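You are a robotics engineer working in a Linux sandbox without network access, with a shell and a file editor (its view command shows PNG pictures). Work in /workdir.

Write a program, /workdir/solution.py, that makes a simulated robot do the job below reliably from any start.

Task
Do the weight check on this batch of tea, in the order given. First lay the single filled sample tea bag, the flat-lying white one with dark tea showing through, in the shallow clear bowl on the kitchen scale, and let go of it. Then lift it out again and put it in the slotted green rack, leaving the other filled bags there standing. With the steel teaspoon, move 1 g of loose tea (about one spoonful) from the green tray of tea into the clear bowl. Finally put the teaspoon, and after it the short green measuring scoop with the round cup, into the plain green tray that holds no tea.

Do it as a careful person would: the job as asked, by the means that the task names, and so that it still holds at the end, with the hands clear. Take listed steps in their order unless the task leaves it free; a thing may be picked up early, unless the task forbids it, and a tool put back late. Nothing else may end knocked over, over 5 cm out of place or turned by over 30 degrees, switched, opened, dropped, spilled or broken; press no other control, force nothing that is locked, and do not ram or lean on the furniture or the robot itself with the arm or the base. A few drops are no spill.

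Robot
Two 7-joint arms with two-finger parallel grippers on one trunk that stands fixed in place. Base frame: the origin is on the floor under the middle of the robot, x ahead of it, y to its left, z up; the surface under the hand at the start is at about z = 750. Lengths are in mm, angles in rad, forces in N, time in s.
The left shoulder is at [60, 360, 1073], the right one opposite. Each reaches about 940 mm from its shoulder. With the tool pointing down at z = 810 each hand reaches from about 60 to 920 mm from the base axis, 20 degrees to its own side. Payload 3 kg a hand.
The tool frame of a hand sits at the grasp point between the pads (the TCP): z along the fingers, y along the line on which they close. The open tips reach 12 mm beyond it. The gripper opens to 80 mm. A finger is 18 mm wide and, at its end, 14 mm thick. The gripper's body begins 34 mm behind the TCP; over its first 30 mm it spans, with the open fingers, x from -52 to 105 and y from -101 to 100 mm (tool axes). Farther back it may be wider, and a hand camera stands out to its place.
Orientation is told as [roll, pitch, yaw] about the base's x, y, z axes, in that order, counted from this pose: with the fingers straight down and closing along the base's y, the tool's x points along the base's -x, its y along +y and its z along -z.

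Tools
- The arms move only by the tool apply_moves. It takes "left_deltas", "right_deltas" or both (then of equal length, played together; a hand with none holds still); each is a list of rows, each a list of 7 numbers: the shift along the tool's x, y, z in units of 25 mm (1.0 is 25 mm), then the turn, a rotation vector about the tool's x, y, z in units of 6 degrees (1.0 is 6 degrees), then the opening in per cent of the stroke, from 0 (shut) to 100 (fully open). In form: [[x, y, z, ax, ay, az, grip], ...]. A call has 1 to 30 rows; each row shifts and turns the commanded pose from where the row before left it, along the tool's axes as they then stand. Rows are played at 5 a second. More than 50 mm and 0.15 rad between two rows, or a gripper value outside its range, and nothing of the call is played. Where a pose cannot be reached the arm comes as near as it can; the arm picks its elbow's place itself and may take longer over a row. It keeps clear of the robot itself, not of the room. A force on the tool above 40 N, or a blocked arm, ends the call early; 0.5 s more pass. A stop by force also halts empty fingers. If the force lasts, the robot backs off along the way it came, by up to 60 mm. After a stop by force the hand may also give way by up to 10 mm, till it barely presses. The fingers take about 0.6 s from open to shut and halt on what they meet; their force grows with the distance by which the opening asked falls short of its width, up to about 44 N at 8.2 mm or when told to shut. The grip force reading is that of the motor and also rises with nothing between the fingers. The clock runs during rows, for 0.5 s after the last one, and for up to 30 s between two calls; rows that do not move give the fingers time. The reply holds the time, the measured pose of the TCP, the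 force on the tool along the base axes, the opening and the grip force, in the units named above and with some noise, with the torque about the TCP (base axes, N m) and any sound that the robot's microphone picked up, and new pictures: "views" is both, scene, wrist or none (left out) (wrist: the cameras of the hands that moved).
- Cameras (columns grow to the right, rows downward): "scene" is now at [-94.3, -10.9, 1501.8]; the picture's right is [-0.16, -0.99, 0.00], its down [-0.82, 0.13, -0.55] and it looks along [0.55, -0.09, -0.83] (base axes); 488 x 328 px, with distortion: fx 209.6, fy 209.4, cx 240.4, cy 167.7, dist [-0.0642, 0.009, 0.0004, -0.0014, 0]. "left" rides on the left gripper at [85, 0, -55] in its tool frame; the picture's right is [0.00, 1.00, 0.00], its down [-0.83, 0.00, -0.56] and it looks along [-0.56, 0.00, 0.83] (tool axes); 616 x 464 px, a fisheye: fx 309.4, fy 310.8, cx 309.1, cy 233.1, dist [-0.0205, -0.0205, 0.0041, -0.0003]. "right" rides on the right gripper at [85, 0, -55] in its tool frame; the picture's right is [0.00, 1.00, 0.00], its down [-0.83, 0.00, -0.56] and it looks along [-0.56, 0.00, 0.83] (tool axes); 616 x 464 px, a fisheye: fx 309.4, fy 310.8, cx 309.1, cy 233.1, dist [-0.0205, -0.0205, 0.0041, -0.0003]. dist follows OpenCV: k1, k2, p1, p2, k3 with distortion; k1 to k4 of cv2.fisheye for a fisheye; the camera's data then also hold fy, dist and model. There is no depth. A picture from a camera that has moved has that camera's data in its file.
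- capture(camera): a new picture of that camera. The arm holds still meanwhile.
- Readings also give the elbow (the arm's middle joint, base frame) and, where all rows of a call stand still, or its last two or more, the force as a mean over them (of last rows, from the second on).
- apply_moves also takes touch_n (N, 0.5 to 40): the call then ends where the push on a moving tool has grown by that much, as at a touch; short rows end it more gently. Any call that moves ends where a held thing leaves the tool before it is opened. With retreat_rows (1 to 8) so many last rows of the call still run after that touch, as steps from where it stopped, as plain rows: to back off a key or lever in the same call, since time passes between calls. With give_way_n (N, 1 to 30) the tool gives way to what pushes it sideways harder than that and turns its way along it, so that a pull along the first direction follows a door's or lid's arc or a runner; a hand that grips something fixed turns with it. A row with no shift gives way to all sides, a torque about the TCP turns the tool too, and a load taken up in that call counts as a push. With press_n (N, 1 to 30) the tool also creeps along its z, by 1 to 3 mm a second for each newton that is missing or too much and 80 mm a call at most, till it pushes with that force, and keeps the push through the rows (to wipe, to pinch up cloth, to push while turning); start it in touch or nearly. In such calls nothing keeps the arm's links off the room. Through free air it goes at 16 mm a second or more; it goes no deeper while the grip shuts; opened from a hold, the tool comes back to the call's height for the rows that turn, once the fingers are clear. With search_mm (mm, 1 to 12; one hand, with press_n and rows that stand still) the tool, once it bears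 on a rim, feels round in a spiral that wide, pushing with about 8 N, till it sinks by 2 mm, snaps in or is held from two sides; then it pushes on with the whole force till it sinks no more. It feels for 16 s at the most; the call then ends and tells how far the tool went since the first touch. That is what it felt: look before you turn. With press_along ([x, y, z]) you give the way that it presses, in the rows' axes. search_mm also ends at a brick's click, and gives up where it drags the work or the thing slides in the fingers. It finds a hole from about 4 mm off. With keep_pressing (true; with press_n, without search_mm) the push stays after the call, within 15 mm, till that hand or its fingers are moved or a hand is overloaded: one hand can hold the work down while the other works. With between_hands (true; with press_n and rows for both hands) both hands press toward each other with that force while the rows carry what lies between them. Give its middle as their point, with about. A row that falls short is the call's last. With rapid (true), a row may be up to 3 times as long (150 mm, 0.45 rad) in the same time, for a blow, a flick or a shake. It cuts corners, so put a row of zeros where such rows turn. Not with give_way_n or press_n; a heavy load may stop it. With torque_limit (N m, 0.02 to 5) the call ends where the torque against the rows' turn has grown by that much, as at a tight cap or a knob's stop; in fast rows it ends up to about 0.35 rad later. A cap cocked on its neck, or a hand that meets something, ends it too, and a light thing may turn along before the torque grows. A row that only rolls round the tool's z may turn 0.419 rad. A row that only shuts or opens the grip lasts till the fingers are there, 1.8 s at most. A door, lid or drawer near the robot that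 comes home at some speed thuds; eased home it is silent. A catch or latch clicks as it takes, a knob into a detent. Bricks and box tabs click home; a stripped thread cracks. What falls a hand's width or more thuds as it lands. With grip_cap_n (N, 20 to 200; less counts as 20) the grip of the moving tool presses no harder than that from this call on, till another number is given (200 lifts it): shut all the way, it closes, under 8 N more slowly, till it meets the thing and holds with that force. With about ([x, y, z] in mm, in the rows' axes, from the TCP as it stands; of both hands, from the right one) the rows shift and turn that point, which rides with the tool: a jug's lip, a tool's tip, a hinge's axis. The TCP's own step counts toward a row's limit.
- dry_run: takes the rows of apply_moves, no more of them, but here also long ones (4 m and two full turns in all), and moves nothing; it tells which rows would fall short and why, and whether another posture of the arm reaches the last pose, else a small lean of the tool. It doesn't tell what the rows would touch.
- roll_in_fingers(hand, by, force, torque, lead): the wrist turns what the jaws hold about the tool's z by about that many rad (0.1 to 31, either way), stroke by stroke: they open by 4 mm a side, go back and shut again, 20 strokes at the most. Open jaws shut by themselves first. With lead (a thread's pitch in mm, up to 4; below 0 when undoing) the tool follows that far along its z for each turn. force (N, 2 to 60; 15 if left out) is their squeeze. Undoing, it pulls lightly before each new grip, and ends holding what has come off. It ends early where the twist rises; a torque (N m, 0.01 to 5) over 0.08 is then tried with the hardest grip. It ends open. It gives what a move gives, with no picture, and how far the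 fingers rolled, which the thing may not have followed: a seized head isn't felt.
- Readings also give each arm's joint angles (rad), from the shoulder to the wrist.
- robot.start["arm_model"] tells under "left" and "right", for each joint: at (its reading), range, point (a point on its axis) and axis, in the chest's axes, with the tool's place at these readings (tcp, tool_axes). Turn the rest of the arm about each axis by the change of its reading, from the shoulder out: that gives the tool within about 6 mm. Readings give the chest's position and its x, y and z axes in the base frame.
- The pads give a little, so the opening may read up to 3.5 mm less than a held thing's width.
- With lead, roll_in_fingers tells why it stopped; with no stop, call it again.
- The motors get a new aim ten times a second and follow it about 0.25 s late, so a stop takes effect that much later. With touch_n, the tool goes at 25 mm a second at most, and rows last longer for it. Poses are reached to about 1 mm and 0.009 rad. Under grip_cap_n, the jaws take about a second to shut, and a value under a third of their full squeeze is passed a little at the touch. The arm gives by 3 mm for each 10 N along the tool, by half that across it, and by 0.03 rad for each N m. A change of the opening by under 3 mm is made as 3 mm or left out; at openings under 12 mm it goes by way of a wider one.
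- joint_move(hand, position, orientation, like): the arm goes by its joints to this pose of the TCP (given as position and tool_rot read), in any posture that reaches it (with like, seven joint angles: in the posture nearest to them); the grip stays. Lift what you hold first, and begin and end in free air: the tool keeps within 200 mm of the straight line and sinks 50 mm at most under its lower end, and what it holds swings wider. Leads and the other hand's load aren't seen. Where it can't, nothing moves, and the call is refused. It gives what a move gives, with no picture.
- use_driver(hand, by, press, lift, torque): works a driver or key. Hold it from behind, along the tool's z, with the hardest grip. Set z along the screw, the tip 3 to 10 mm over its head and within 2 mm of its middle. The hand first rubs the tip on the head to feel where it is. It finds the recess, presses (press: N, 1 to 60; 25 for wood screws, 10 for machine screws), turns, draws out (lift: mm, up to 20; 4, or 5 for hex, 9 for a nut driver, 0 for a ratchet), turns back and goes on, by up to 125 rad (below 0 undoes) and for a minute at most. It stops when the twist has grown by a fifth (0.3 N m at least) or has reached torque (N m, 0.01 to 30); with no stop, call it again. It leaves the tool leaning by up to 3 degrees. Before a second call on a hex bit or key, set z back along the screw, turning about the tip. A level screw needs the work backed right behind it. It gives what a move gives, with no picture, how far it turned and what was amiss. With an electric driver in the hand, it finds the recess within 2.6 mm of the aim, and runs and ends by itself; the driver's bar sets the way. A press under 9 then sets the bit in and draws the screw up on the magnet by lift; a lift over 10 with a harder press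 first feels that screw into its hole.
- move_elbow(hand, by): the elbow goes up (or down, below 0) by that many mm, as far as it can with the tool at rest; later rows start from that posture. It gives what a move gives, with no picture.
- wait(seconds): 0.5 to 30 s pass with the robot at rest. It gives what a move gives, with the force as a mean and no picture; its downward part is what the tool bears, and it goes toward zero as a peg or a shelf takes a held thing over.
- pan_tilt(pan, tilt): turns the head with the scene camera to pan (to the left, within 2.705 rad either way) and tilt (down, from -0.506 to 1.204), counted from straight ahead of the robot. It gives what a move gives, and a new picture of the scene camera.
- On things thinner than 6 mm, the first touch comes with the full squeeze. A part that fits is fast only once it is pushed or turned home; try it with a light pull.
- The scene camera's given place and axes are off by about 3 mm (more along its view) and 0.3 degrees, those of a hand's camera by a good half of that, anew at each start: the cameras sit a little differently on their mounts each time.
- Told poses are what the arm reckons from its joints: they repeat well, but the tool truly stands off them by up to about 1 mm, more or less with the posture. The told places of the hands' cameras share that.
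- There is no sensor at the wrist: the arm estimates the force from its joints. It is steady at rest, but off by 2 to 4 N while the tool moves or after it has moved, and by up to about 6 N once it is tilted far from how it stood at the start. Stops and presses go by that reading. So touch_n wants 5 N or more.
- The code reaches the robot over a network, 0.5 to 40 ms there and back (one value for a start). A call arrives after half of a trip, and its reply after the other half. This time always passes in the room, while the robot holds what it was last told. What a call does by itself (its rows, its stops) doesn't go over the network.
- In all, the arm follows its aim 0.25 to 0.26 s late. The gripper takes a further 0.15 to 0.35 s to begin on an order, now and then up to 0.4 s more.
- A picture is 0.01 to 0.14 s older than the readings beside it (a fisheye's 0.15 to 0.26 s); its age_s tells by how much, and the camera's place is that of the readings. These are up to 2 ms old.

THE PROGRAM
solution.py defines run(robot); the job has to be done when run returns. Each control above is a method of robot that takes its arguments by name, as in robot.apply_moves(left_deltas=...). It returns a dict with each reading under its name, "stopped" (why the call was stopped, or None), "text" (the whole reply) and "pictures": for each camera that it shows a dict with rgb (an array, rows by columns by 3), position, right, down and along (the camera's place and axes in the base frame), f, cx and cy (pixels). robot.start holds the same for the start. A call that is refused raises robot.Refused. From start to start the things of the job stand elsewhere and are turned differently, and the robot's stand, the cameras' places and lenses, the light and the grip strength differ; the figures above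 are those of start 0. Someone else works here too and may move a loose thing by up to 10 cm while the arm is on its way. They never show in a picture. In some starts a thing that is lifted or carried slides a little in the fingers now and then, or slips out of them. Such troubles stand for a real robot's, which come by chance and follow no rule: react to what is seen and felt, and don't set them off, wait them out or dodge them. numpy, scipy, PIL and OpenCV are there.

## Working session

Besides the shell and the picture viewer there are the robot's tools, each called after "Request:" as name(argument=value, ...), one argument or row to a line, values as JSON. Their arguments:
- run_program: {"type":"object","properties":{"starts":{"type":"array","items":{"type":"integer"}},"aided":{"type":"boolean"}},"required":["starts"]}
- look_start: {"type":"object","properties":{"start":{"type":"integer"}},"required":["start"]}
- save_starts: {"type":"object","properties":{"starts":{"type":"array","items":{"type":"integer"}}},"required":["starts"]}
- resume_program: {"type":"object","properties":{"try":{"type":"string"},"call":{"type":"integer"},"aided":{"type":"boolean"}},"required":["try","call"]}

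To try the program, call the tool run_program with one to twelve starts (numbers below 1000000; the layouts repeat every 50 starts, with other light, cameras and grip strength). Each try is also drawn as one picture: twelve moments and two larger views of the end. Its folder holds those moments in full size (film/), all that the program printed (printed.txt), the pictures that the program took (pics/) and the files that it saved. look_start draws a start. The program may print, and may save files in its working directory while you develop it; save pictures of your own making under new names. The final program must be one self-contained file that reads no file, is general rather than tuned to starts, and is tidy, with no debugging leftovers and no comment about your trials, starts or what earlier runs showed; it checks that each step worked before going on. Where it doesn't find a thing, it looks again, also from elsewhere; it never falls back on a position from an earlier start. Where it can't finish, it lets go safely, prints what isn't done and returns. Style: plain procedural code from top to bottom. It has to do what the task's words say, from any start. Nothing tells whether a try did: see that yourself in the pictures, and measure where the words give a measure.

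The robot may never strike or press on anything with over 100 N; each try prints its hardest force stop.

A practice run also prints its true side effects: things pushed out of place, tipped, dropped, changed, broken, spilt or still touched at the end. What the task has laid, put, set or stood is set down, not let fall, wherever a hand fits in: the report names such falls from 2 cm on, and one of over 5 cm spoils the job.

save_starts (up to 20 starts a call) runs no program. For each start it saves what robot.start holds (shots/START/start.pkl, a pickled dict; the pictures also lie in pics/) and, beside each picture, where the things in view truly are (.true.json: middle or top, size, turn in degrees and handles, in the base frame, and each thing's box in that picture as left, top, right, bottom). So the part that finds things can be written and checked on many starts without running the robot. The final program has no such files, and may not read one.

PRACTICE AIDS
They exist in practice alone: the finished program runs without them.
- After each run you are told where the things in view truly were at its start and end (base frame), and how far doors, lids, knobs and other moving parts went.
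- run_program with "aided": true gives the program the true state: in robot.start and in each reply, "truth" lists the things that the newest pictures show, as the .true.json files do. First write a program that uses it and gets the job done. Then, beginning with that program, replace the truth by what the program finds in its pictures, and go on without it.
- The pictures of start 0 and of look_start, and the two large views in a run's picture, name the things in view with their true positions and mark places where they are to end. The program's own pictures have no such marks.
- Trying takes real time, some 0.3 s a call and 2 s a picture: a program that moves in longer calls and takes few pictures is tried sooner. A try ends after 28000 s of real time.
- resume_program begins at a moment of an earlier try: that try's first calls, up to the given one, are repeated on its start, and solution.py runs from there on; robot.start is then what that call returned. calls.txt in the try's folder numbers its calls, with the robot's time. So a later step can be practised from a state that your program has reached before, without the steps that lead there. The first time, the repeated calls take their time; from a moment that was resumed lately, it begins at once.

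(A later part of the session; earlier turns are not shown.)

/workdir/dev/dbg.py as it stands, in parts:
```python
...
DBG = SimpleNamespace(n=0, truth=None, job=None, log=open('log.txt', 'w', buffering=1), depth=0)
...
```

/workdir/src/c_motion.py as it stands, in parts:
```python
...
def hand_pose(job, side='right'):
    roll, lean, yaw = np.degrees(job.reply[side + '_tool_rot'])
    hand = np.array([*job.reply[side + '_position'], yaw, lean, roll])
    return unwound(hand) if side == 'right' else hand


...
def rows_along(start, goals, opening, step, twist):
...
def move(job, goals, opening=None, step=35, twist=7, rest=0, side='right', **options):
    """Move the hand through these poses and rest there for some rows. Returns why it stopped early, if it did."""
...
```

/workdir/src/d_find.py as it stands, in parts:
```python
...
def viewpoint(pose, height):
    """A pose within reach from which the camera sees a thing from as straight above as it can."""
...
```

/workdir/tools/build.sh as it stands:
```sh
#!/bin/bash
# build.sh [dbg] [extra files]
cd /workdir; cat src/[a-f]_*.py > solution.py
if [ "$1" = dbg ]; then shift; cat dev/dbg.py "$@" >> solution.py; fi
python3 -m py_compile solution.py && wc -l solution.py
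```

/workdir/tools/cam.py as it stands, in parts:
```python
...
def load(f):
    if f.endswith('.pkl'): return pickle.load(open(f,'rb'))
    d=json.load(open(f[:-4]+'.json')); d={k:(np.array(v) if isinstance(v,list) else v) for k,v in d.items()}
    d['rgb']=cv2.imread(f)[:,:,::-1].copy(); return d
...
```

Request:
run_program(
  starts=[5,12,1,4,6,8,9,10],
  aided=true,
)

```text
start 5: the program ran to its end; ended at 342 s after 218 calls; force stops 0; side effects: none; picture: runs/019_start5/film.png
truly, at the start (base frame, mm): sample tea bag middle [590.0, 17.0, 757.0], turned -90.0 degrees; weighing bowl middle [729.0, -364.0, 801.0], turned -90.0 degrees; slotted rack middle [801.0, 215.0, 781.0], turned -90.0 degrees; teaspoon middle [552.0, -153.0, 757.0], turned 122.0 degrees; tea tray middle [802.0, -180.0, 780.0], turned -88.0 degrees; bright green tray middle [791.0, -14.0, 780.0], turned -87.0 degrees; measuring scoop middle [524.0, -446.0, 763.0], turned -120.0 degrees; filled tea bag middle [703.0, 123.0, 825.0], turned -89.0 degrees; filled tea bag middle [723.0, 124.0, 825.0], turned -90.0 degrees; filled tea bag middle [740.0, 123.0, 824.0], turned -89.0 degrees; filled tea bag middle [710.0, 200.0, 825.0], turned -89.0 degrees; filled tea bag middle [757.0, 122.0, 826.0], turned -90.0 degrees; filled tea bag middle [727.0, 199.0, 826.0], turned -91.0 degrees; filled tea bag middle [747.0, 199.0, 824.0], turned -89.0 degrees; filled tea bag middle [778.0, 123.0, 825.0], turned -91.0 degrees; filled tea bag middle [765.0, 197.0, 825.0], turned -89.0 degrees
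truly, at the end (base frame, mm): sample tea bag middle [640.0, 165.0, 782.0]; weighing bowl middle [729.0, -364.0, 801.0], turned -90.0 degrees; slotted rack middle [801.0, 216.0, 781.0], turned -90.0 degrees; teaspoon middle [807.0, -40.0, 761.0], turned 3.0 degrees; tea tray middle [802.0, -180.0, 780.0], turned -89.0 degrees; bright green tray middle [791.0, -14.0, 780.0], turned -87.0 degrees; measuring scoop middle [704.0, -30.0, 767.0], turned -91.0 degrees; tare button middle [639.0, -351.0, 772.0], slid to -0.0 (shut 0.0, open 2.0); power button middle [645.0, -331.0, 772.0], slid to -0.0 (shut 0.0, open 2.0); kitchen scale middle [706.0, -358.0, 766.0], turned -105.0 degrees; empty tea bag middle [676.0, -502.0, 756.0]; empty tea bag middle [677.0, -506.0, 758.0]; empty tea bag middle [687.0, -516.0, 757.0]; pink basket middle [747.0, -512.0, 786.0], turned -91.0 degrees; empty tea bag middle [766.0, -515.0, 797.0]
truly, parts that move: tare button slides from 0 (shut) to 2 (open) mm: -0 at the start, -0 to -0 on the way, -0 at the end; power button slides from 0 (shut) to 2 (open) mm: -0 at the start, -0 to -0 on the way, -0 at the end
tea in the bowl: about 1.09 g
done

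start 12: the program ran to its end; ended at 1182 s after 823 calls; force stops 0; side effects: scoop was dropped, not set down; measuring scoop was let fall 6 cm into its place; picture: runs/019_start12/film.png
truly, at the start (base frame, mm): sample tea bag middle [590.0, 67.0, 757.0], turned -90.0 degrees; weighing bowl middle [729.0, -314.0, 801.0], turned -90.0 degrees; slotted rack middle [801.0, 265.0, 781.0], turned -90.0 degrees; teaspoon middle [582.0, -112.0, 757.0], turned -76.0 degrees; tea tray middle [802.0, -130.0, 780.0], turned -88.0 degrees; bright green tray middle [791.0, 36.0, 780.0], turned -87.0 degrees; measuring scoop middle [541.0, -479.0, 763.0], turned 101.0 degrees; tare button middle [639.0, -301.0, 772.0], slid to -0.0 (shut 0.0, open 2.0); power button middle [645.0, -281.0, 772.0], slid to -0.0 (shut 0.0, open 2.0); filled tea bag middle [703.0, 173.0, 825.0], turned -89.0 degrees; filled tea bag middle [723.0, 174.0, 825.0], turned -90.0 degrees; filled tea bag middle [710.0, 250.0, 825.0], turned -89.0 degrees; filled tea bag middle [740.0, 173.0, 824.0], turned -89.0 degrees; filled tea bag middle [727.0, 249.0, 826.0], turned -91.0 degrees; filled tea bag middle [757.0, 172.0, 826.0], turned -90.0 degrees; empty tea bag middle [676.0, -452.0, 756.0]
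truly, at the end (base frame, mm): sample tea bag middle [640.0, 204.0, 782.0]; weighing bowl middle [729.0, -314.0, 801.0], turned -90.0 degrees; slotted rack middle [801.0, 265.0, 781.0], turned -90.0 degrees; teaspoon middle [790.0, 11.0, 761.0], turned 3.0 degrees; tea tray middle [802.0, -130.0, 780.0], turned -88.0 degrees; bright green tray middle [791.0, 36.0, 780.0], turned -87.0 degrees; measuring scoop middle [580.0, -388.0, 780.0], turned 20.0 degrees; tare button middle [639.0, -301.0, 772.0], slid to -0.0 (shut 0.0, open 2.0); power button middle [645.0, -281.0, 772.0], slid to -0.0 (shut 0.0, open 2.0); kitchen scale middle [706.0, -308.0, 766.0], turned -105.0 degrees; empty tea bag middle [676.0, -452.0, 756.0]; empty tea bag middle [677.0, -456.0, 758.0]; empty tea bag middle [687.0, -466.0, 757.0]; pink basket middle [747.0, -463.0, 786.0], turned -91.0 degrees; empty tea bag middle [766.0, -465.0, 797.0]; bag bundle middle [795.0, -464.0, 798.0], turned -91.0 degrees
truly, parts that move: tare button slides from 0 (shut) to 2 (open) mm: -0 at the start, -0 to -0 on the way, -0 at the end; power button slides from 0 (shut) to 2 (open) mm: -0 at the start, -0 to -0 on the way, -0 at the end
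tea in the bowl: about 0.80 g
stow_scoop: stopped in row 5 (right hand): the held thing left the tool; the commanded pose is now the measured one
stow_scoop: stopped in row 7 (right hand): the held thing left the tool; the commanded pose is now the measured one
stow_scoop: the scoop cannot be made out
stow_scoop: the scoop cannot be made out
stow_scoop: the scoop cannot be made out
stow_scoop: the scoop cannot be made out
not done: put the scoop in the plain tray

start 1: the program ran to its end; ended at 348 s after 218 calls; force stops 0; side effects: none; picture: runs/019_start1/film.png
truly, at the start (base frame, mm): sample tea bag middle [590.0, 117.0, 757.0], turned -90.0 degrees; weighing bowl middle [729.0, -264.0, 801.0], turned -90.0 degrees; slotted rack middle [801.0, 315.0, 781.0], turned -90.0 degrees; teaspoon middle [552.0, -93.0, 757.0], turned -29.0 degrees; tea tray middle [802.0, -80.0, 780.0], turned -89.0 degrees; bright green tray middle [791.0, 86.0, 780.0], turned -87.0 degrees; measuring scoop middle [542.0, -210.0, 763.0], turned -22.0 degrees; filled tea bag middle [703.0, 223.0, 825.0], turned -89.0 degrees; filled tea bag middle [723.0, 223.0, 825.0], turned -90.0 degrees; tare button middle [639.0, -251.0, 772.0], slid to -0.0 (shut 0.0, open 2.0); filled tea bag middle [740.0, 223.0, 824.0], turned -89.0 degrees; power button middle [645.0, -231.0, 772.0], slid to -0.0 (shut 0.0, open 2.0); filled tea bag middle [757.0, 222.0, 826.0], turned -90.0 degrees; filled tea bag middle [710.0, 299.0, 825.0], turned -89.0 degrees; empty tea bag middle [677.0, -407.0, 758.0]; empty tea bag middle [676.0, -402.0, 756.0]
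truly, at the end (base frame, mm): sample tea bag middle [640.0, 255.0, 782.0]; weighing bowl middle [729.0, -265.0, 801.0], turned -90.0 degrees; slotted rack middle [801.0, 315.0, 781.0], turned -90.0 degrees; teaspoon middle [748.0, 58.0, 761.0], turned 2.0 degrees; tea tray middle [802.0, -80.0, 780.0], turned -89.0 degrees; bright green tray middle [791.0, 86.0, 780.0], turned -87.0 degrees; measuring scoop middle [726.0, 80.0, 767.0], turned -15.0 degrees; tare button middle [639.0, -251.0, 772.0], slid to -0.0 (shut 0.0, open 2.0); power button middle [645.0, -231.0, 772.0], slid to -0.0 (shut 0.0, open 2.0); empty tea bag middle [676.0, -402.0, 756.0]; empty tea bag middle [677.0, -407.0, 758.0]; kitchen scale middle [706.0, -258.0, 766.0], turned -105.0 degrees; empty tea bag middle [687.0, -417.0, 757.0]; pink basket middle [747.0, -413.0, 786.0], turned -91.0 degrees; empty tea bag middle [766.0, -416.0, 798.0]; bag bundle middle [795.0, -414.0, 798.0], turned -91.0 degrees
truly, parts that move: tare button slides from 0 (shut) to 2 (open) mm: -0 at the start, -0 to -0 on the way, -0 at the end; power button slides from 0 (shut) to 2 (open) mm: -0 at the start, -0 to -0 on the way, -0 at the end
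tea in the bowl: about 0.97 g
done

start 4: the program ran to its end; ended at 549 s after 330 calls; force stops 0; side effects: none; picture: runs/019_start4/film.png
truly, at the start (base frame, mm): sample tea bag middle [540.0, 17.0, 757.0], turned -90.0 degrees; weighing bowl middle [679.0, -364.0, 801.0], turned -90.0 degrees; slotted rack middle [751.0, 215.0, 781.0], turned -90.0 degrees; teaspoon middle [505.0, -115.0, 757.0], turned 3.0 degrees; tea tray middle [752.0, -180.0, 780.0], turned -88.0 degrees; bright green tray middle [741.0, -14.0, 780.0], turned -87.0 degrees; measuring scoop middle [479.0, -360.0, 763.0], turned 37.0 degrees; filled tea bag middle [653.0, 123.0, 825.0], turned -89.0 degrees; filled tea bag middle [673.0, 124.0, 825.0], turned -90.0 degrees; filled tea bag middle [660.0, 200.0, 825.0], turned -89.0 degrees; filled tea bag middle [690.0, 123.0, 824.0], turned -89.0 degrees; filled tea bag middle [677.0, 199.0, 826.0], turned -91.0 degrees; filled tea bag middle [707.0, 122.0, 826.0], turned -90.0 degrees; filled tea bag middle [697.0, 199.0, 824.0], turned -89.0 degrees; filled tea bag middle [728.0, 123.0, 825.0], turned -91.0 degrees; filled tea bag middle [715.0, 197.0, 825.0], turned -89.0 degrees
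truly, at the end (base frame, mm): sample tea bag middle [598.0, 170.0, 782.0]; weighing bowl middle [679.0, -364.0, 801.0], turned -90.0 degrees; slotted rack middle [751.0, 216.0, 781.0], turned -90.0 degrees; teaspoon middle [773.0, -39.0, 761.0], turned 1.0 degrees; tea tray middle [752.0, -180.0, 780.0], turned -88.0 degrees; bright green tray middle [741.0, -14.0, 780.0], turned -87.0 degrees; measuring scoop middle [666.0, -4.0, 767.0], turned 94.0 degrees; power button middle [595.0, -331.0, 772.0], slid to -0.0 (shut 0.0, open 2.0); tare button middle [589.0, -351.0, 772.0], slid to -0.0 (shut 0.0, open 2.0); kitchen scale middle [656.0, -358.0, 766.0], turned -105.0 degrees; empty tea bag middle [627.0, -506.0, 758.0]; empty tea bag middle [637.0, -516.0, 757.0]; pink basket middle [697.0, -512.0, 786.0], turned -91.0 degrees; empty tea bag middle [716.0, -515.0, 797.0]; bag bundle middle [745.0, -514.0, 798.0], turned -91.0 degrees; filled tea bag middle [667.0, 274.0, 826.0], turned -89.0 degrees
truly, parts that move: tare button slides from 0 (shut) to 2 (open) mm: -0 at the start, -0 to -0 on the way, -0 at the end; power button slides from 0 (shut) to 2 (open) mm: -0 at the start, -0 to -0 on the way, -0 at the end
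tea in the bowl: about 0.90 g
done

start 6: the program ran to its end; ended at 416 s after 255 calls; force stops 0; side effects: none; picture: runs/019_start6/film.png
truly, at the start (base frame, mm): sample tea bag middle [540.0, 67.0, 757.0], turned -90.0 degrees; weighing bowl middle [679.0, -314.0, 801.0], turned -90.0 degrees; slotted rack middle [751.0, 265.0, 781.0], turned -90.0 degrees; teaspoon middle [469.0, -72.0, 757.0], turned 98.0 degrees; tea tray middle [752.0, -130.0, 780.0], turned -89.0 degrees; bright green tray middle [741.0, 36.0, 780.0], turned -87.0 degrees; measuring scoop middle [476.0, -275.0, 763.0], turned -108.0 degrees; power button middle [595.0, -281.0, 772.0], slid to -0.0 (shut 0.0, open 2.0); tare button middle [589.0, -301.0, 772.0], slid to -0.0 (shut 0.0, open 2.0); filled tea bag middle [653.0, 173.0, 825.0], turned -89.0 degrees; filled tea bag middle [673.0, 173.0, 825.0], turned -90.0 degrees; filled tea bag middle [690.0, 173.0, 824.0], turned -89.0 degrees; kitchen scale middle [656.0, -308.0, 766.0], turned -105.0 degrees; filled tea bag middle [707.0, 172.0, 826.0], turned -90.0 degrees; filled tea bag middle [660.0, 249.0, 825.0], turned -89.0 degrees; filled tea bag middle [677.0, 248.0, 826.0], turned -91.0 degrees
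truly, at the end (base frame, mm): sample tea bag middle [591.0, 216.0, 782.0]; weighing bowl middle [679.0, -314.0, 801.0], turned -90.0 degrees; slotted rack middle [751.0, 265.0, 781.0], turned -90.0 degrees; teaspoon middle [770.0, 11.0, 761.0], turned 3.0 degrees; tea tray middle [752.0, -130.0, 780.0], turned -89.0 degrees; bright green tray middle [741.0, 36.0, 780.0], turned -87.0 degrees; measuring scoop middle [661.0, 21.0, 767.0], turned -106.0 degrees; tare button middle [589.0, -301.0, 772.0], slid to -0.0 (shut 0.0, open 2.0); power button middle [595.0, -281.0, 772.0], slid to -0.0 (shut 0.0, open 2.0); kitchen scale middle [656.0, -308.0, 766.0], turned -105.0 degrees; empty tea bag middle [626.0, -452.0, 756.0]; empty tea bag middle [627.0, -457.0, 758.0]; empty tea bag middle [637.0, -466.0, 757.0]; pink basket middle [697.0, -463.0, 786.0], turned -91.0 degrees; empty tea bag middle [716.0, -466.0, 797.0]; bag bundle middle [745.0, -464.0, 798.0], turned -91.0 degrees
truly, parts that move: power button slides from 0 (shut) to 2 (open) mm: -0 at the start, -0 to -0 on the way, -0 at the end; tare button slides from 0 (shut) to 2 (open) mm: -0 at the start, -0 to -0 on the way, -0 at the end
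tea in the bowl: about 0.82 g
done

start 8: the program ran to its end; ended at 346 s after 218 calls; force stops 0; side effects: none; picture: runs/019_start8/film.png
truly, at the start (base frame, mm): sample tea bag middle [540.0, 67.0, 757.0], turned -90.0 degrees; weighing bowl middle [679.0, -314.0, 801.0], turned -90.0 degrees; slotted rack middle [751.0, 265.0, 781.0], turned -90.0 degrees; teaspoon middle [510.0, -243.0, 757.0], turned 92.0 degrees; tea tray middle [752.0, -130.0, 780.0], turned -89.0 degrees; bright green tray middle [741.0, 36.0, 780.0], turned -87.0 degrees; measuring scoop middle [485.0, -387.0, 763.0], turned -99.0 degrees; tare button middle [589.0, -301.0, 772.0], slid to -0.0 (shut 0.0, open 2.0); empty tea bag middle [716.0, -466.0, 797.0]; power button middle [595.0, -281.0, 772.0], slid to -0.0 (shut 0.0, open 2.0); empty tea bag middle [627.0, -457.0, 758.0]; empty tea bag middle [626.0, -452.0, 756.0]; empty tea bag middle [617.0, -458.0, 754.0]; pink basket middle [697.0, -463.0, 786.0], turned -91.0 degrees; empty tea bag middle [626.0, -463.0, 755.0]; empty tea bag middle [637.0, -466.0, 757.0]
truly, at the end (base frame, mm): sample tea bag middle [594.0, 214.0, 782.0]; weighing bowl middle [679.0, -314.0, 801.0], turned -90.0 degrees; slotted rack middle [751.0, 265.0, 781.0], turned -90.0 degrees; teaspoon middle [770.0, 12.0, 761.0], turned 4.0 degrees; tea tray middle [752.0, -130.0, 780.0], turned -89.0 degrees; bright green tray middle [741.0, 36.0, 780.0], turned -87.0 degrees; measuring scoop middle [664.0, 29.0, 767.0], turned -159.0 degrees; tare button middle [589.0, -301.0, 772.0], slid to -0.0 (shut 0.0, open 2.0); power button middle [595.0, -281.0, 772.0], slid to -0.0 (shut 0.0, open 2.0); kitchen scale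 middle [656.0, -308.0, 766.0], turned -105.0 degrees; empty tea bag middle [626.0, -452.0, 756.0]; empty tea bag middle [627.0, -457.0, 758.0]; empty tea bag middle [637.0, -466.0, 757.0]; pink basket middle [697.0, -463.0, 786.0], turned -91.0 degrees; empty tea bag middle [716.0, -466.0, 797.0]; bag bundle middle [745.0, -464.0, 798.0], turned -91.0 degrees
truly, parts that move: tare button slides from 0 (shut) to 2 (open) mm: -0 at the start, -0 to -0 on the way, -0 at the end; power button slides from 0 (shut) to 2 (open) mm: -0 at the start, -0 to -0 on the way, -0 at the end
tea in the bowl: about 0.92 g
done

start 9: the program ran to its end; ended at 436 s after 275 calls; force stops 0; side effects: none; picture: runs/019_start9/film.png
truly, at the start (base frame, mm): sample tea bag middle [540.0, 67.0, 757.0], turned -90.0 degrees; weighing bowl middle [679.0, -314.0, 801.0], turned -90.0 degrees; slotted rack middle [751.0, 265.0, 781.0], turned -90.0 degrees; teaspoon middle [465.0, -55.0, 757.0], turned -98.0 degrees; tea tray middle [752.0, -130.0, 780.0], turned -89.0 degrees; bright green tray middle [741.0, 36.0, 780.0], turned -87.0 degrees; measuring scoop middle [482.0, -243.0, 763.0], turned -68.0 degrees; power button middle [595.0, -281.0, 772.0], slid to -0.0 (shut 0.0, open 2.0); tare button middle [589.0, -301.0, 772.0], slid to -0.0 (shut 0.0, open 2.0); kitchen scale middle [656.0, -308.0, 766.0], turned -105.0 degrees; filled tea bag middle [653.0, 173.0, 825.0], turned -89.0 degrees; filled tea bag middle [673.0, 173.0, 825.0], turned -90.0 degrees; empty tea bag middle [626.0, -452.0, 756.0]; filled tea bag middle [690.0, 173.0, 824.0], turned -89.0 degrees; empty tea bag middle [627.0, -457.0, 758.0]; empty tea bag middle [626.0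, -463.0, 755.0]
truly, at the end (base frame, mm): sample tea bag middle [591.0, 213.0, 782.0]; weighing bowl middle [680.0, -314.0, 801.0], turned -90.0 degrees; slotted rack middle [751.0, 265.0, 781.0], turned -90.0 degrees; teaspoon middle [768.0, 12.0, 761.0], turned 2.0 degrees; tea tray middle [752.0, -130.0, 780.0], turned -89.0 degrees; bright green tray middle [741.0, 36.0, 780.0], turned -87.0 degrees; measuring scoop middle [667.0, 24.0, 767.0], turned -69.0 degrees; tare button middle [589.0, -301.0, 772.0], slid to -0.0 (shut 0.0, open 2.0); power button middle [595.0, -281.0, 772.0], slid to -0.0 (shut 0.0, open 2.0); kitchen scale middle [656.0, -308.0, 766.0], turned -105.0 degrees; empty tea bag middle [626.0, -452.0, 756.0]; empty tea bag middle [627.0, -457.0, 758.0]; empty tea bag middle [637.0, -466.0, 757.0]; pink basket middle [697.0, -463.0, 786.0], turned -91.0 degrees; empty tea bag middle [716.0, -466.0, 797.0]; bag bundle middle [745.0, -464.0, 798.0], turned -91.0 degrees
truly, parts that move: power button slides from 0 (shut) to 2 (open) mm: -0 at the start, -0 to -0 on the way, -0 at the end; tare button slides from 0 (shut) to 2 (open) mm: -0 at the start, -0 to -0 on the way, -0 at the end
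tea in the bowl: about 0.89 g
done

start 10: the program ran to its end; ended at 368 s after 237 calls; force stops 0; side effects: none; picture: runs/019_start10/film.png
truly, at the start (base frame, mm): sample tea bag middle [490.0, 117.0, 757.0], turned -90.0 degrees; weighing bowl middle [629.0, -264.0, 801.0], turned -90.0 degrees; slotted rack middle [701.0, 315.0, 781.0], turned -90.0 degrees; teaspoon middle [422.0, -78.0, 757.0], turned -85.0 degrees; tea tray middle [702.0, -80.0, 780.0], turned -89.0 degrees; bright green tray middle [691.0, 86.0, 780.0], turned -87.0 degrees; measuring scoop middle [431.0, -358.0, 763.0], turned -152.0 degrees; filled tea bag middle [603.0, 223.0, 825.0], turned -89.0 degrees; filled tea bag middle [623.0, 223.0, 825.0], turned -90.0 degrees; filled tea bag middle [640.0, 223.0, 824.0], turned -89.0 degrees; filled tea bag middle [657.0, 222.0, 826.0], turned -90.0 degrees; filled tea bag middle [678.0, 223.0, 825.0], turned -91.0 degrees; filled tea bag middle [695.0, 223.0, 825.0], turned -90.0 degrees; filled tea bag middle [717.0, 223.0, 824.0], turned -91.0 degrees; filled tea bag middle [610.0, 299.0, 825.0], turned -89.0 degrees; filled tea bag middle [627.0, 299.0, 826.0], turned -91.0 degrees
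truly, at the end (base frame, mm): sample tea bag middle [531.0, 270.0, 781.0]; weighing bowl middle [629.0, -265.0, 801.0], turned -90.0 degrees; slotted rack middle [701.0, 315.0, 781.0], turned -90.0 degrees; teaspoon middle [720.0, 60.0, 761.0], turned 3.0 degrees; tea tray middle [702.0, -80.0, 780.0], turned -89.0 degrees; bright green tray middle [691.0, 86.0, 780.0], turned -87.0 degrees; measuring scoop middle [614.0, 68.0, 767.0], turned -87.0 degrees; tare button middle [539.0, -251.0, 772.0], slid to -0.0 (shut 0.0, open 2.0); power button middle [545.0, -231.0, 772.0], slid to -0.0 (shut 0.0, open 2.0); kitchen scale middle [606.0, -258.0, 766.0], turned -105.0 degrees; empty tea bag middle [576.0, -402.0, 756.0]; empty tea bag middle [577.0, -407.0, 758.0]; empty tea bag middle [587.0, -416.0, 757.0]; empty tea bag middle [666.0, -416.0, 797.0]; pink basket middle [647.0, -413.0, 786.0], turned -91.0 degrees; bag bundle middle [695.0, -414.0, 798.0], turned -91.0 degrees
truly, parts that move: tare button slides from 0 (shut) to 2 (open) mm: -0 at the start, -0 to -0 on the way, -0 at the end; power button slides from 0 (shut) to 2 (open) mm: -0 at the start, -0 to -0 on the way, -0 at the end
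tea in the bowl: about 0.82 g
stow_scoop: the hand did not get there
stow_scoop: the hand did not get there
stow_scoop: the hand did not get there
stow_scoop: the hand did not get there
stow_scoop: the hand did not get there
stow_scoop: the hand did not get there
not done: put the scoop in the plain tray
```

```bash
cd /workdir
awk '$1>300' runs/019_start10/log.txt | cut -c1-220 | head -24; echo; grep -n 'scoop' runs/019_start12/log.txt | cut -c1-260 | head -30; grep -A3 'left the tool' runs/019_start12/log.txt | cut -c1-420
```

```text
 306.3   set_down [707.7  61.7 784.5 183.1   8.8   0. ] -> None hand [707.2  61.4 828.4 182.9   8.9   0. ] open 17.9 f 0 elbow [ 288. -155. 1186.]
 313.4   spot pic spoon [721.7  60.1 753.    2.9] 130 -> ([720.8  60.1 753.    2. ] 0.24) p35 err [ 0.8  0.1 -1. ] tilt 5
 313.4  persist stow_spoon -> True 
 316.1   spot pic plain tray [690.6  87.1 750.    3.1] 130 -> ([690.6  87.3 750.    3. ] 0.18) p36 err [-0.4  1.3  0. ] tilt 0
 321.0   spot pic scoop [ 439.6 -353.2  750.  -152.2] 130 -> ([ 441.8 -352.4  750.  -152.5] 0.25) p37 err [ 0.4  0.1 -0.5] tilt 0
 321.0     choose_grip scoop .. -> grip([ 0.  0. 27.] spin -54 lean 10 roll 0) 
 328.9     spot pic scoop [ 441.8 -352.4  750.  -152.5] 120 -> ([ 443.2 -353.1  750.  -151.5] 0.23) p38 err [ 1.8 -0.5  0.5] tilt 0
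 328.9    approach scoop .. -> grip([ 0.  0. 27.] spin -54 lean 10 roll 0) hand [ 442.3 -352.5  832.1  153.4    9.7   -0.2] open 68.0 f 0 elbow [ 164. -424. 1376.]
 337.9   pick_up scoop .. -> None hand [ 442.3 -352.3  837.1  154.3   10.     0.1] open 49.4 f 18 elbow [ 159. -412. 1380.]
 337.9   choose_drop plain tray [(-86, 0), (-76, 0), (-66, 0)] .. [10  5 15  0 20] (0) -> [614.7  83.3 783.5 219.   10.    0. ] 
 350.1   set_down [614.7  83.3 783.5 219.   10.    0. ] -> None hand [614.3  82.2 828.1 219.4  10.    0. ] open 59.7 f 0 elbow [ 386. -371. 1071.]
 353.4   recover -> None hand [617.9  80.6 871.2 202.3  10.6   0.2] open 79.4 f 0 elbow [ 386. -370. 1072.]
 355.1   recover -> None hand [618.6  79.  874.  198.9  10.5   0. ] open 79.4 f 0 elbow [ 386. -369. 1071.]
 356.8   recover -> None hand [619.4  76.8 876.  195.4  10.5   0. ] open 79.4 f 0 elbow [ 386. -369. 1081.]
 358.5   recover -> None hand [620.5  76.  876.9 193.9  10.5   0. ] open 79.4 f 0 elbow [ 386. -369. 1078.]
 360.2   recover -> None hand [620.3  75.2 876.8 192.9  10.5   0. ] open 79.4 f 0 elbow [ 386. -369. 1078.]
 361.9   recover -> None hand [620.4  73.7 879.2 189.6  10.6  -0.5] open 79.4 f 0 elbow [ 386. -371. 1075.]
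 361.9  persist stow_scoop -> False 

1:  15.8   survey (tea tray plain tray rack basket bowl bag spoon scoop) -> None {'tea tray': [802.0, -129.0, 750.0, 2.0], 'plain tray': [791.0, 37.0, 750.0, 3.0], 'rack': [634.0, 265.0, 750.0, -0.0], 'basket': [748.0, -459.0, 750.0, -1.0], 'bowl': [730.0, -31
82: 364.4   spot pic scoop [ 544.  -489.4  750.   100.8] 130 -> ([ 542.7 -492.3  750.   101.2] 0.25) p41 err [-0.6 -1.8  0.2] tilt 0
83: 364.4     choose_grip scoop .. -> grip([ 0.  0. 27.] spin 234 lean -20 roll 15) 
84: 368.8     spot pic scoop [ 542.7 -492.3  750.   101.2] 120 -> ([ 539.5 -491.5  750.   102.7] 0.15) p42 err [-3.7 -1.   1.7] tilt 0
85: 368.8    approach scoop .. -> grip([ 0.  0. 27.] spin 234 lean -20 roll 15) hand [ 543.2 -491.5  831.9  -24.5  -20.3   14.8] open 67.7 f 0 elbow [ 243. -321. 1340.]
87: 377.4   pick_up scoop .. !! Mishap('stopped in row 5 (right hand): the held thing left the tool; the commanded pose is now the measured one')
90: 391.1   spot pic scoop [ 541.  -492.5  750.   102.3] 130 -> ([ 544.6 -493.6  750.    91.4] 0.25) p44 err [-0.6 -1.9  0.4] tilt 0
91: 391.1     choose_grip scoop .. -> grip([ 0.  0. 27.] spin -54 lean -20 roll -10) 
92: 395.6     spot pic scoop [ 544.6 -493.6  750.    91.4] 120 -> ([ 542.1 -495.7  750.    92.1] 0.17) p45 err [-3.1 -4.   1.1] tilt 0
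93: 395.6    approach scoop .. -> grip([ 0.  0. 27.] spin -54 lean -20 roll -10) hand [ 544.5 -493.1  831.7   37.2  -19.9   -9.8] open 68.0 f 0 elbow [ 238. -366. 1347.]
94: 404.6   pick_up scoop .. -> None hand [ 543.3 -494.9  837.    37.7  -19.8   -9.9] open 49.0 f 22 elbow [ 234. -364. 1349.]
99: 417.9   spot pic scoop [ 586.3 -355.1  750.    91.8] 130 -> ([ 568.5 -369.4  750.   -65.8] -0.49) p47 err [ -0.5  22.6 -85.8] tilt 69
100: 453.1   survey ['scoop'] -> None {'tea tray': [803.0, -130.0, 750.0, 1.0], 'plain tray': [790.0, 37.0, 750.0, 3.0], 'rack': [633.0, 263.0, 750.0, 0.0], 'basket': [748.0, -459.0, 750.0, -1.0], 'bowl': [728.0, -314.0, 750.0, 0.0], 'bag': [638.0, 203.0, 776.
101: 465.0   spot pic scoop [ 573.  -393.8  750.    16.8] 130 -> ([ 569.4 -396.9  750.    13.6] -0.36) p59 err [ 0.4 -4.9 -6.4] tilt 69
102: 503.0   survey ['scoop'] -> None {'tea tray': [803.0, -130.0, 750.0, 1.0], 'plain tray': [790.0, 37.0, 750.0, 3.0], 'rack': [633.0, 263.0, 750.0, 0.0], 'basket': [748.0, -459.0, 750.0, -1.0], 'bowl': [728.0, -314.0, 750.0, 0.0], 'bag': [638.0, 203.0, 776.
103: 514.0   spot pic scoop [ 571.9 -394.1  750.    16.3] 130 -> ([ 569.5 -396.9  750.    14. ] -0.36) p71 err [ 0.5 -4.9 -6. ] tilt 69
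104: 551.2   survey ['scoop'] -> None {'tea tray': [803.0, -130.0, 750.0, 1.0], 'plain tray': [790.0, 37.0, 750.0, 3.0], 'rack': [633.0, 263.0, 750.0, 0.0], 'basket': [748.0, -459.0, 750.0, -1.0], 'bowl': [728.0, -314.0, 750.0, 0.0], 'bag': [638.0, 203.0, 776.
105: 561.7   spot pic scoop [ 571.8 -394.4  750.    17.5] 130 -> ([ 569.4 -397.   750.    14.9] -0.36) p83 err [ 0.4 -5.  -5.1] tilt 69
108: 607.0   survey ['scoop'] -> None {'tea tray': [803.0, -130.0, 750.0, 1.0], 'plain tray': [790.0, 37.0, 750.0, 3.0], 'rack': [633.0, 263.0, 750.0, 0.0], 'basket': [748.0, -459.0, 750.0, -1.0], 'bowl': [728.0, -314.0, 750.0, 0.0], 'bag': [638.0, 203.0, 776.
109: 618.5   spot pic scoop [ 572.  -394.2  750.    17.7] 130 -> ([ 569.5 -397.   750.    14.3] -0.36) p96 err [ 0.5 -5.  -5.7] tilt 69
110: 654.8   survey ['scoop'] -> None {'tea tray': [803.0, -130.0, 750.0, 1.0], 'plain tray': [790.0, 37.0, 750.0, 3.0], 'rack': [633.0, 263.0, 750.0, 0.0], 'basket': [748.0, -459.0, 750.0, -1.0], 'bowl': [728.0, -314.0, 750.0, 0.0], 'bag': [638.0, 203.0, 776.
111: 667.9   spot pic scoop [ 572.2 -396.1  750.    19.7] 130 -> ([ 569.4 -397.2  750.    14.9] -0.36) p108 err [ 0.4 -5.2 -5.1] tilt 69
112: 703.5   survey ['scoop'] -> None {'tea tray': [803.0, -130.0, 750.0, 1.0], 'plain tray': [790.0, 37.0, 750.0, 3.0], 'rack': [633.0, 263.0, 750.0, 0.0], 'basket': [748.0, -459.0, 750.0, -1.0], 'bowl': [728.0, -314.0, 750.0, 0.0], 'bag': [638.0, 203.0, 776.
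113: 714.9   spot pic scoop [ 572.  -394.5  750.    17.3] 130 -> ([ 569.4 -397.   750.    14.4] -0.36) p120 err [ 0.4 -5.  -5.6] tilt 69
114: 750.1   survey ['scoop'] -> None {'tea tray': [803.0, -130.0, 750.0, 1.0], 'plain tray': [790.0, 37.0, 750.0, 3.0], 'rack': [633.0, 263.0, 750.0, 0.0], 'basket': [748.0, -459.0, 750.0, -1.0], 'bowl': [728.0, -314.0, 750.0, 0.0], 'bag': [638.0, 203.0, 776.
115: 761.0   spot pic scoop [ 572.  -395.8  750.    19.2] 130 -> ([ 569.5 -396.9  750.    14.5] -0.36) p132 err [ 0.5 -4.9 -5.5] tilt 69
118: 807.6   survey ['scoop'] -> None {'tea tray': [803.0, -130.0, 750.0, 1.0], 'plain tray': [790.0, 37.0, 750.0, 3.0], 'rack': [633.0, 263.0, 750.0, 0.0], 'basket': [748.0, -459.0, 750.0, -1.0], 'bowl': [728.0, -314.0, 750.0, 0.0], 'bag': [638.0, 203.0, 776.
119: 820.1   spot pic scoop [ 572.2 -394.1  750.    16.9] 130 -> ([ 569.5 -397.2  750.    15.1] -0.36) p145 err [ 0.5 -5.2 -4.9] tilt 69
120: 857.7   survey ['scoop'] -> None {'tea tray': [803.0, -130.0, 750.0, 1.0], 'plain tray': [790.0, 37.0, 750.0, 3.0], 'rack': [633.0, 263.0, 750.0, 0.0], 'basket': [748.0, -459.0, 750.0, -1.0], 'bowl': [728.0, -314.0, 750.0, 0.0], 'bag': [638.0, 203.0, 776.
121: 869.2   spot pic scoop [ 572.  -394.4  750.    17.6] 130 -> ([ 569.2 -397.   750.    14.6] -0.36) p157 err [ 0.2 -5.  -5.4] tilt 69
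 377.4    move [array([ 541. , -492.2,  837.4,  -23.7,  -20.2,   14.8])] -> stopped in row 5 (right hand): the held thing left the tool; the comma hand [ 540.8 -492.4  818.3  -23.8  -20.3   14.8] F [0.7, -0.8, -1.2] open 23.4
 377.4   pick_up scoop .. !! Mishap('stopped in row 5 (right hand): the held thing left the tool; the commanded pose is now the measured one')
 381.2   recover -> None hand [ 540.3 -492.1  858.2  -23.7  -20.3   14.8] open 68.0 f 0 elbow [ 219. -333. 1357.]
 385.9   spot pic plain tray [790.1  35.6 750.    3.2] 130 -> ([790.4  37.  750.    3. ] 0.17) p43 err [-0.6  1.  -0. ] tilt 0
 391.1   spot pic scoop [ 541.  -492.5  750.   102.3] 130 -> ([ 544.6 -493.6  750.    91.4] 0.25) p44 err [-0.6 -1.9  0.4] tilt 0
--
 406.6   move [array([ 543.3, -494.9,  874.6,   37.7,  -19.8,   -9.9]), array([711. ,  32.1, 874.6,  39. , -10. ,   0. ]), array([711. ,  32.1, 853.5,  39. , -10. ,   0. ])] -> stopped in row 7 (right hand): the held thing left the tool; the comma hand [ 587.9 -355.6  874.5   37.7  -17.3   -7.5] F [-0.7, -1.3, 1.4] open 38.9
 409.5   recover -> None hand [ 587.9 -355.4  874.6   37.8  -17.5   -7.4] open 68.0 f 0 elbow [ 211. -320. 1360.]
 413.5   spot pic plain tray [790.4  37.  750.    3. ] 130 -> ([790.   36.8 750.    2.9] 0.17) p46 err [-1.   0.8 -0.1] tilt 0
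 417.9   spot pic scoop [ 586.3 -355.1  750.    91.8] 130 -> ([ 568.5 -369.4  750.   -65.8] -0.49) p47 err [ -0.5  22.6 -85.8] tilt 69
```

```bash
cd /workdir; awk '$2>346 && $2<356' runs/019_start10/calls.txt; cat > dev/t1.py <<'E'

def run(robot):
    job = SimpleNamespace(robot=robot, reply=robot.start, opening={'left': 80, 'right': 60}, camera_shift=np.zeros(3), things={}, held=None)
    DBG.job = job
    print(hand_pose(job), job.reply['right_joint angles'])
    goal = viewpoint(np.array([614,75,753,0.]),190); print(goal)
    rows = rows_along(hand_pose(job), [goal], 80, 35, 7)
    print(robot.dry_run(right_deltas=rows[:30])['text'][:900])
    job.reply = robot.apply_moves(right_deltas=rows[:30]); print(job.reply['text'][:1200])
    job.reply = robot.move_elbow(hand='right', by=150); print(job.reply['text'][:900])
    print(move(job,[goal]), hand_pose(job), job.reply['right_joint angles'], job.reply['right_elbow'])
E
tools/build.sh dbg dev/t1.py; python3 - <<'E'
import pickle
s=pickle.load(open('/workdir/shots/10/start.pkl','rb'))
for j in s['arm_model']['right']['joints'] if 'joints' in s['arm_model']['right'] else s['arm_model']['right'].items(): print(j)
E
```

```text
221 347.4 s apply_moves
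222 348.8 s apply_moves
223 350.1 s apply_moves
224 351.7 s apply_moves
225 352.4 s apply_moves
226 353.4 s apply_moves
227 354.1 s apply_moves
228 355.1 s apply_moves
229 355.8 s apply_moves
1084 solution.py
('at', [0.05166, -0.42848, 0.08308, 2.34241, 0.037, 1.2254, 0.11362])
('range', [[-2.86234, 2.86234], [-1.72788, 1.72788], [-2.86234, 2.86234], [0.10472, 3.03687], [-2.86234, 2.86234], [-0.57596, 3.12414], [-3.64774, 2.07694]])
('point', [[60.0, -360.0, 0.0], [60.0, -360.0, 0.0], [-71.1, -366.8, 287.4], [3.2, -356.1, 321.6], [389.6, -308.4, 269.6], [389.6, -308.4, 269.6], [477.1, -298.3, 162.8]])
('axis', [[0.0, 0.0, 1.0], [-0.0517, 0.9987, 0.0], [-0.415, -0.0215, 0.9096], [-0.1269, 0.9913, -0.0345], [0.9352, 0.108, -0.3374], [-0.1146, 0.9934, 0.0003], [0.0012, 0.0004, -1.0]])
('slides', [False, False, False, False, False, False, False])
('tcp', [477.3, -298.3, 62.8])
('tool_axes', [[-1.0, -0.0012, -0.0012], [-0.0012, 1.0, 0.0004], [0.0012, 0.0004, -1.0]])
```

Request:
resume_program(
  try="019_start10",
  call=223,
)

```text
start 10: the program ran to its end; ended at 353 s after 4 calls; force stops 0; side effects: none; picture: runs/020_start10/film.png
truly, at the start (base frame, mm): sample tea bag middle [490.0, 117.0, 757.0], turned -90.0 degrees; weighing bowl middle [629.0, -264.0, 801.0], turned -90.0 degrees; slotted rack middle [701.0, 315.0, 781.0], turned -90.0 degrees; teaspoon middle [422.0, -78.0, 757.0], turned -85.0 degrees; tea tray middle [702.0, -80.0, 780.0], turned -89.0 degrees; bright green tray middle [691.0, 86.0, 780.0], turned -87.0 degrees; measuring scoop middle [431.0, -358.0, 763.0], turned -152.0 degrees; filled tea bag middle [603.0, 223.0, 825.0], turned -89.0 degrees; filled tea bag middle [623.0, 223.0, 825.0], turned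 -90.0 degrees; filled tea bag middle [640.0, 223.0, 824.0], turned -89.0 degrees; filled tea bag middle [657.0, 222.0, 826.0], turned -90.0 degrees; filled tea bag middle [678.0, 223.0, 825.0], turned -91.0 degrees; filled tea bag middle [695.0, 223.0, 825.0], turned -90.0 degrees; filled tea bag middle [717.0, 223.0, 824.0], turned -91.0 degrees; filled tea bag middle [610.0, 299.0, 825.0], turned -89.0 degrees; filled tea bag middle [627.0, 299.0, 826.0], turned -91.0 degrees
truly, at the end (base frame, mm): sample tea bag middle [531.0, 270.0, 781.0]; weighing bowl middle [629.0, -265.0, 801.0], turned -90.0 degrees; slotted rack middle [701.0, 315.0, 781.0], turned -90.0 degrees; teaspoon middle [720.0, 60.0, 761.0], turned 3.0 degrees; tea tray middle [702.0, -80.0, 780.0], turned -89.0 degrees; bright green tray middle [691.0, 86.0, 780.0], turned -87.0 degrees; measuring scoop middle [614.0, 68.0, 767.0], turned -87.0 degrees; green spoon middle [700.0, 125.0, 762.0], turned 0.0 degrees; filled tea bag middle [603.0, 223.0, 825.0], turned -89.0 degrees; filled tea bag middle [623.0, 223.0, 825.0], turned -90.0 degrees; filled tea bag middle [640.0, 223.0, 824.0], turned -89.0 degrees; filled tea bag middle [657.0, 222.0, 826.0], turned -90.0 degrees; filled tea bag middle [678.0, 223.0, 825.0], turned -91.0 degrees; filled tea bag middle [695.0, 223.0, 825.0], turned -90.0 degrees; filled tea bag middle [717.0, 223.0, 824.0], turned -91.0 degrees; filled tea bag middle [734.0, 221.0, 827.0], turned -91.0 degrees
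truly, parts that move: tare button slides from 0 (shut) to 2 (open) mm: -0 at the start, -0 to -0 on the way, -0 at the end; power button slides from 0 (shut) to 2 (open) mm: -0 at the start, -0 to -0 on the way, -0 at the end
[614.   82.1 828.5 219.4  10.    0. ] [2.855, -1.539, -1.71, 1.595, -1.648, 1.29, -2.503]
[658.5  75.  867.9   0.   15.    0. ]
right hand would fall short: row 3, 4, 5, 6, 7, 8, 9, 10, 11, 12, 13, 14, 15, 16, 17, 18, 19, 20, 21, 22, 23, 24, 25, 26, 27, 28, 29, 30 (row 3: joint 1, 2 at its end (1 is at the shoulder); short by 2.0 mm and 0.052 rad; another posture of the arm reaches the last pose)
t: 351.3
left_position: [399.3, 479.7, 1079.7]
left_tool_rot: [0.0, 0.0, -0.002]
left_force: [0.1, 0.1, 0.6]
left_ft_torque: [-0.01, -0.04, 0.08]
left_opening: 80.2
left_finger_force: 0.1
left_joint angles: [-0.073, -0.614, -0.243, 2.62, -0.155, 1.129, -0.208]
left_elbow: [-58.0, 371.0, 1376.9]
right_position: [617.5, 80.2, 831.7]
right_tool_rot: [-0.002, 0.181, -2.756]
right_force: [0.4, 0.0, -1.5]
right_ft_torque: [0.0, 0.08, -0.02]
right_opening: 79.4
right_finger_force: 0.1
right_joint angles: [2.857, -1.723, -1.546, 1.599, -1.866, 1.489, -2.215]
right_elbow: [383.1, -368.9, 1027.1]
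right hand out of reach, approached as far as the arm can: row 3 (row 3: joint 1, 2 at its end (1 is at the shoulder); short by 2.0 mm and 0.052 rad)
right joints allow a turn about the tool's z of: [4.189, -1.396]
chest position: [-0.1, -0.2, 1072.9]
chest axes: [[1.0, -0.0001, 0.0], [0.0001, 1.0, -0.0001], [0.0, 0.0001, 1.0]]
head pan, tilt: [-0.042, 0.698]
t: 352.2
left_position: [399.3, 479.7, 1079.7]
left_tool_rot: [0.002, 0.0, -0.002]
left_force: [0.1, -0.1, 0.6]
left_ft_torque: [0.05, -0.05, 0.04]
left_opening: 80.2
left_finger_force: 0.0
left_joint angles: [-0.073, -0.614, -0.243, 2.62, -0.155, 1.129, -0.206]
left_elbow: [-58.0, 371.0, 1376.9]
right_position: [617.5, 80.2, 831.7]
right_tool_rot: [-0.002, 0.181, -2.756]
right_force: [-1.2, 1.2, -2.4]
right_ft_torque: [-0.1, -0.23, -0.11]
right_opening: 79.4
right_finger_force: 0.0
right_joint angles: [2.857, -1.695, -1.569, 1.597, -1.838, 1.464, -2.21]
right_elbow: [384.0, -368.6, 1034.0]
right hand out of reach, approached as far as the arm can: row 1
chest position: [-0.1, -0.2, 1072.9]
chest axes: [[1.0, 0.0, 0.0], [0.0, 1.0, 0.0], [0.0, 0.0, 1.0]]
head pan, tilt: [-0.042, 0.698]
None [618.   79.6 832.  198.4  10.4  -0.2] [2.859, -1.724, -1.543, 1.599, -1.873, 1.499, -2.149] [383.1, -368.1, 1026.9]
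```

```bash
cd /workdir; cat > tools/jt.py <<'E'
import pickle,glob,sys,numpy as np
np.set_printoptions(precision=2,suppress=True,linewidth=200)
for d in sys.argv[1:]:
    J=[(f.split('/')[-1][1:-4],pickle.load(open(f,'rb'))) for f in sorted(glob.glob(d+'/p*.pkl'))[:70]]
    A=np.array([p['last']['right_joint angles'] for n,p in J])
    print(d,'min',A.min(0),'max',A.max(0))
    if len(sys.argv)==2:
        for (n,p),a in zip(J,A): print(n.ljust(22),a,p['hand'].round(),np.round(p['last']['right_elbow']))
E
python3 tools/jt.py runs/019_* runs/015_*; python3 tools/jt.py runs/019_start10 | grep -v weigh
```

```text
runs/019_start1 min [-0.02  0.11 -0.14  0.76 -1.09  0.19 -2.44] max [0.98 1.1  0.38 2.41 0.55 1.43 1.2 ]
runs/019_start10 min [-0.39 -1.48 -2.15  0.8  -1.59 -0.05 -3.09] max [2.86 1.15 0.61 2.77 0.68 1.62 1.13]
runs/019_start12 min [-0.15 -0.11 -1.05  0.83 -1.44 -0.07 -2.75] max [1.28 1.15 0.36 2.53 1.63 1.5  1.14]
runs/019_start4 min [-0.13  0.1  -1.08  0.87 -1.36 -0.17 -2.88] max [1.28 1.15 0.26 2.75 0.7  1.51 1.03]
runs/019_start5 min [-0.35  0.1  -0.14  0.85 -1.23  0.05 -2.6 ] max [0.77 1.1  0.53 2.57 0.55 1.42 1.07]
runs/019_start6 min [-0.05  0.1  -1.04  0.96 -1.28 -0.13 -2.77] max [1.6  1.09 0.25 2.67 1.39 1.5  1.21]
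runs/019_start8 min [-0.46  0.11 -0.97  0.89 -1.34 -0.07 -2.77] max [1.21 1.13 0.43 2.68 0.63 1.49 1.1 ]
runs/019_start9 min [-0.04  0.1  -0.16  0.94 -1.24  0.09 -2.52] max [0.85 1.04 0.37 2.6  0.57 1.46 1.09]
runs/015_start12 min [-0.47  0.11 -0.41  0.85 -1.27 -0.07 -3.42] max [0.87 1.06 0.69 2.45 1.35 1.48 1.15]
runs/015_start15 min [-0.9   0.1  -0.9   0.76 -1.57 -0.13 -3.19] max [1.05 1.09 0.86 2.67 0.54 1.46 1.03]
runs/015_start2 min [-0.04  0.1  -0.34  0.84 -1.16  0.12 -2.47] max [0.88 1.09 0.43 2.49 0.55 1.49 1.14]
runs/015_start3 min [-0.77  0.1  -0.12  0.73 -1.68  0.1  -2.21] max [0.88 1.11 1.02 2.69 0.87 1.61 1.17]
runs/015_start5 min [-0.15 -0.05 -0.21  0.93 -0.54  0.24 -1.4 ] max [0.77 0.99 0.43 2.4  0.74 1.43 1.09]
runs/015_start7 min [-1.09  0.11 -0.97  0.76 -1.82 -0.26 -3.22] max [1.22 1.16 1.29 2.73 0.57 1.63 1.05]
runs/019_start10 min [-0.39 -1.48 -2.15  0.8  -1.59 -0.05 -3.09] max [2.86 1.15 0.61 2.77 0.68 1.62 1.13]
001_survey             [-0.02  0.11 -0.01  2.   -0.01  1.39 -0.03] [ 560. -379. 1030.   -0.   20.   -0.] [ 175. -364. 1378.]
002_survey             [0.01 0.39 0.01 1.61 0.   1.32 0.01] [ 690. -350. 1030.   -0.   10.    0.] [ 257. -358. 1334.]
003_survey             [ 0.37  0.66  0.14  1.2  -0.02  1.41  0.5 ] [ 689.  -30. 1029.   -0.    8.   -0.] [ 296. -256. 1273.]
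004_survey             [0.33 0.35 0.2  1.68 0.1  1.42 0.49] [ 560.  -50. 1029.    0.   20.   -0.] [ 228. -285. 1343.]
005_survey             [0.57 0.47 0.28 1.51 0.03 1.31 0.82] [ 500.  129. 1031.   -0.   12.    0.] [ 228. -225. 1318.]
006_calibrate_camera   [ 0.07  0.33 -0.08  2.1   0.59  0.81  1.13] [ 632. -320.  902.  -90.   22.    0.] [ 240. -355. 1345.]
007_calibrate_camera   [ 0.16  0.42  0.21  1.94 -0.53  0.99 -0.88] [ 630. -205.  902.   90.   22.    0.] [ 258. -311. 1328.]
008_locate             [0.57 0.72 0.22 1.51 0.04 1.11 0.73] [531. 117. 874.   0.  15.  -0.] [ 276. -199. 1257.]
009_approach           [ 0.72  0.56  0.15  2.05 -0.35  0.4   0.64] [459. 117. 822.  29. -10.   0.] [ 230. -196. 1299.]
010_put_in             [ 0.39  0.32 -0.16  2.25 -0.16  0.46  0.9 ] [ 614. -237.  876.  -30.  -10.   -0.] [ 229. -304. 1347.]
011_locate             [0.11 0.54 0.04 1.68 0.02 1.18 0.14] [ 672. -263.  910.    0.   15.    0.] [ 292. -331. 1301.]
012_locate             [ 0.95  0.98  0.16  0.8  -0.22  1.33  1.09] [484. 315. 983.  -0.  -5.  -0.] [ 227. -102. 1182.]
013_locate             [0.11 0.53 0.04 1.71 0.02 1.16 0.13] [ 668. -266.  908.    0.   15.    0.] [ 288. -332. 1305.]
014_approach           [-0.39  0.54  0.61  2.   -0.43  0.91 -3.09] [ 618. -257.  857.  204.  -10.   -0.] [ 281. -399. 1310.]
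015_put_in             [ 1.09  0.92 -0.2   1.25 -0.07  0.84  1.02] [535. 260. 866.  -0. -14.  -0.] [ 214. -101. 1200.]
016_locate             [ 0.95  1.03 -0.07  0.84  0.07  1.27  0.9 ] [540. 270. 921.  -0.   0.   0.] [ 246. -108. 1165.]
017_locate             [ 0.41  0.88 -0.09  0.89  0.15  1.62  0.34] [730. -81. 994.   0.  15.   0.] [ 334. -248. 1210.]
018_locate             [ 0.65  0.85 -0.06  0.92  0.1   1.45  0.59] [ 671.   86. 1009.    0.    6.   -0.] [ 296. -187. 1219.]
019_locate             [ 0.65  0.26 -0.08  2.27  0.22  0.85  0.4 ] [464. -81. 873.   0.  15.   0.] [ 191. -269. 1358.]
020_approach           [ 0.75  0.33  0.    2.34 -0.42  0.73 -0.57] [421. -64. 821.  96.  20.   0.] [ 192. -237. 1345.]
021_measure_spoon      [ 0.58  0.19 -0.04  2.58 -1.17  0.18 -1.49] [429. -86. 843. 182.  20.   0.] [ 180. -285. 1368.]
033_measure_spoon      [ 1.55  0.3  -0.89  2.67 -0.41 -0.01 -2.03] [429. -84. 843. 181.  21.   0.] [ 127. -219. 1360.]
034_put_in             [ 0.82  0.94 -0.33  1.28  0.25  0.84 -2.71] [708.  62. 854. 183.   9.  -0.] [ 284. -158. 1198.]
035_locate             [ 0.9   1.15 -0.73  0.89  0.68  1.31  0.34] [727.  59. 899.   0.   0.   0.] [ 297. -148. 1147.]
036_locate             [ 0.97  0.97 -0.73  0.9   0.62  1.52  0.42] [ 672.   88. 1007.   -0.    5.   -0.] [ 272. -147. 1202.]
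037_locate             [ 1.19  0.34 -1.14  2.45  0.42  0.86 -0.3 ] [ 484. -353.  865.    0.   15.   -0.] [ 181. -259. 1359.]
038_approach           [ 1.99 -0.18 -2.15  2.77 -1.07  0.22 -1.82] [ 442. -352.  832.  153.   10.   -0.] [ 164. -424. 1376.]
039_put_in             [ 2.86 -1.48 -1.7   1.6  -1.59  1.3  -2.5 ] [615.  83. 853. 219.  10.   0.] [ 386. -370. 1090.]
```

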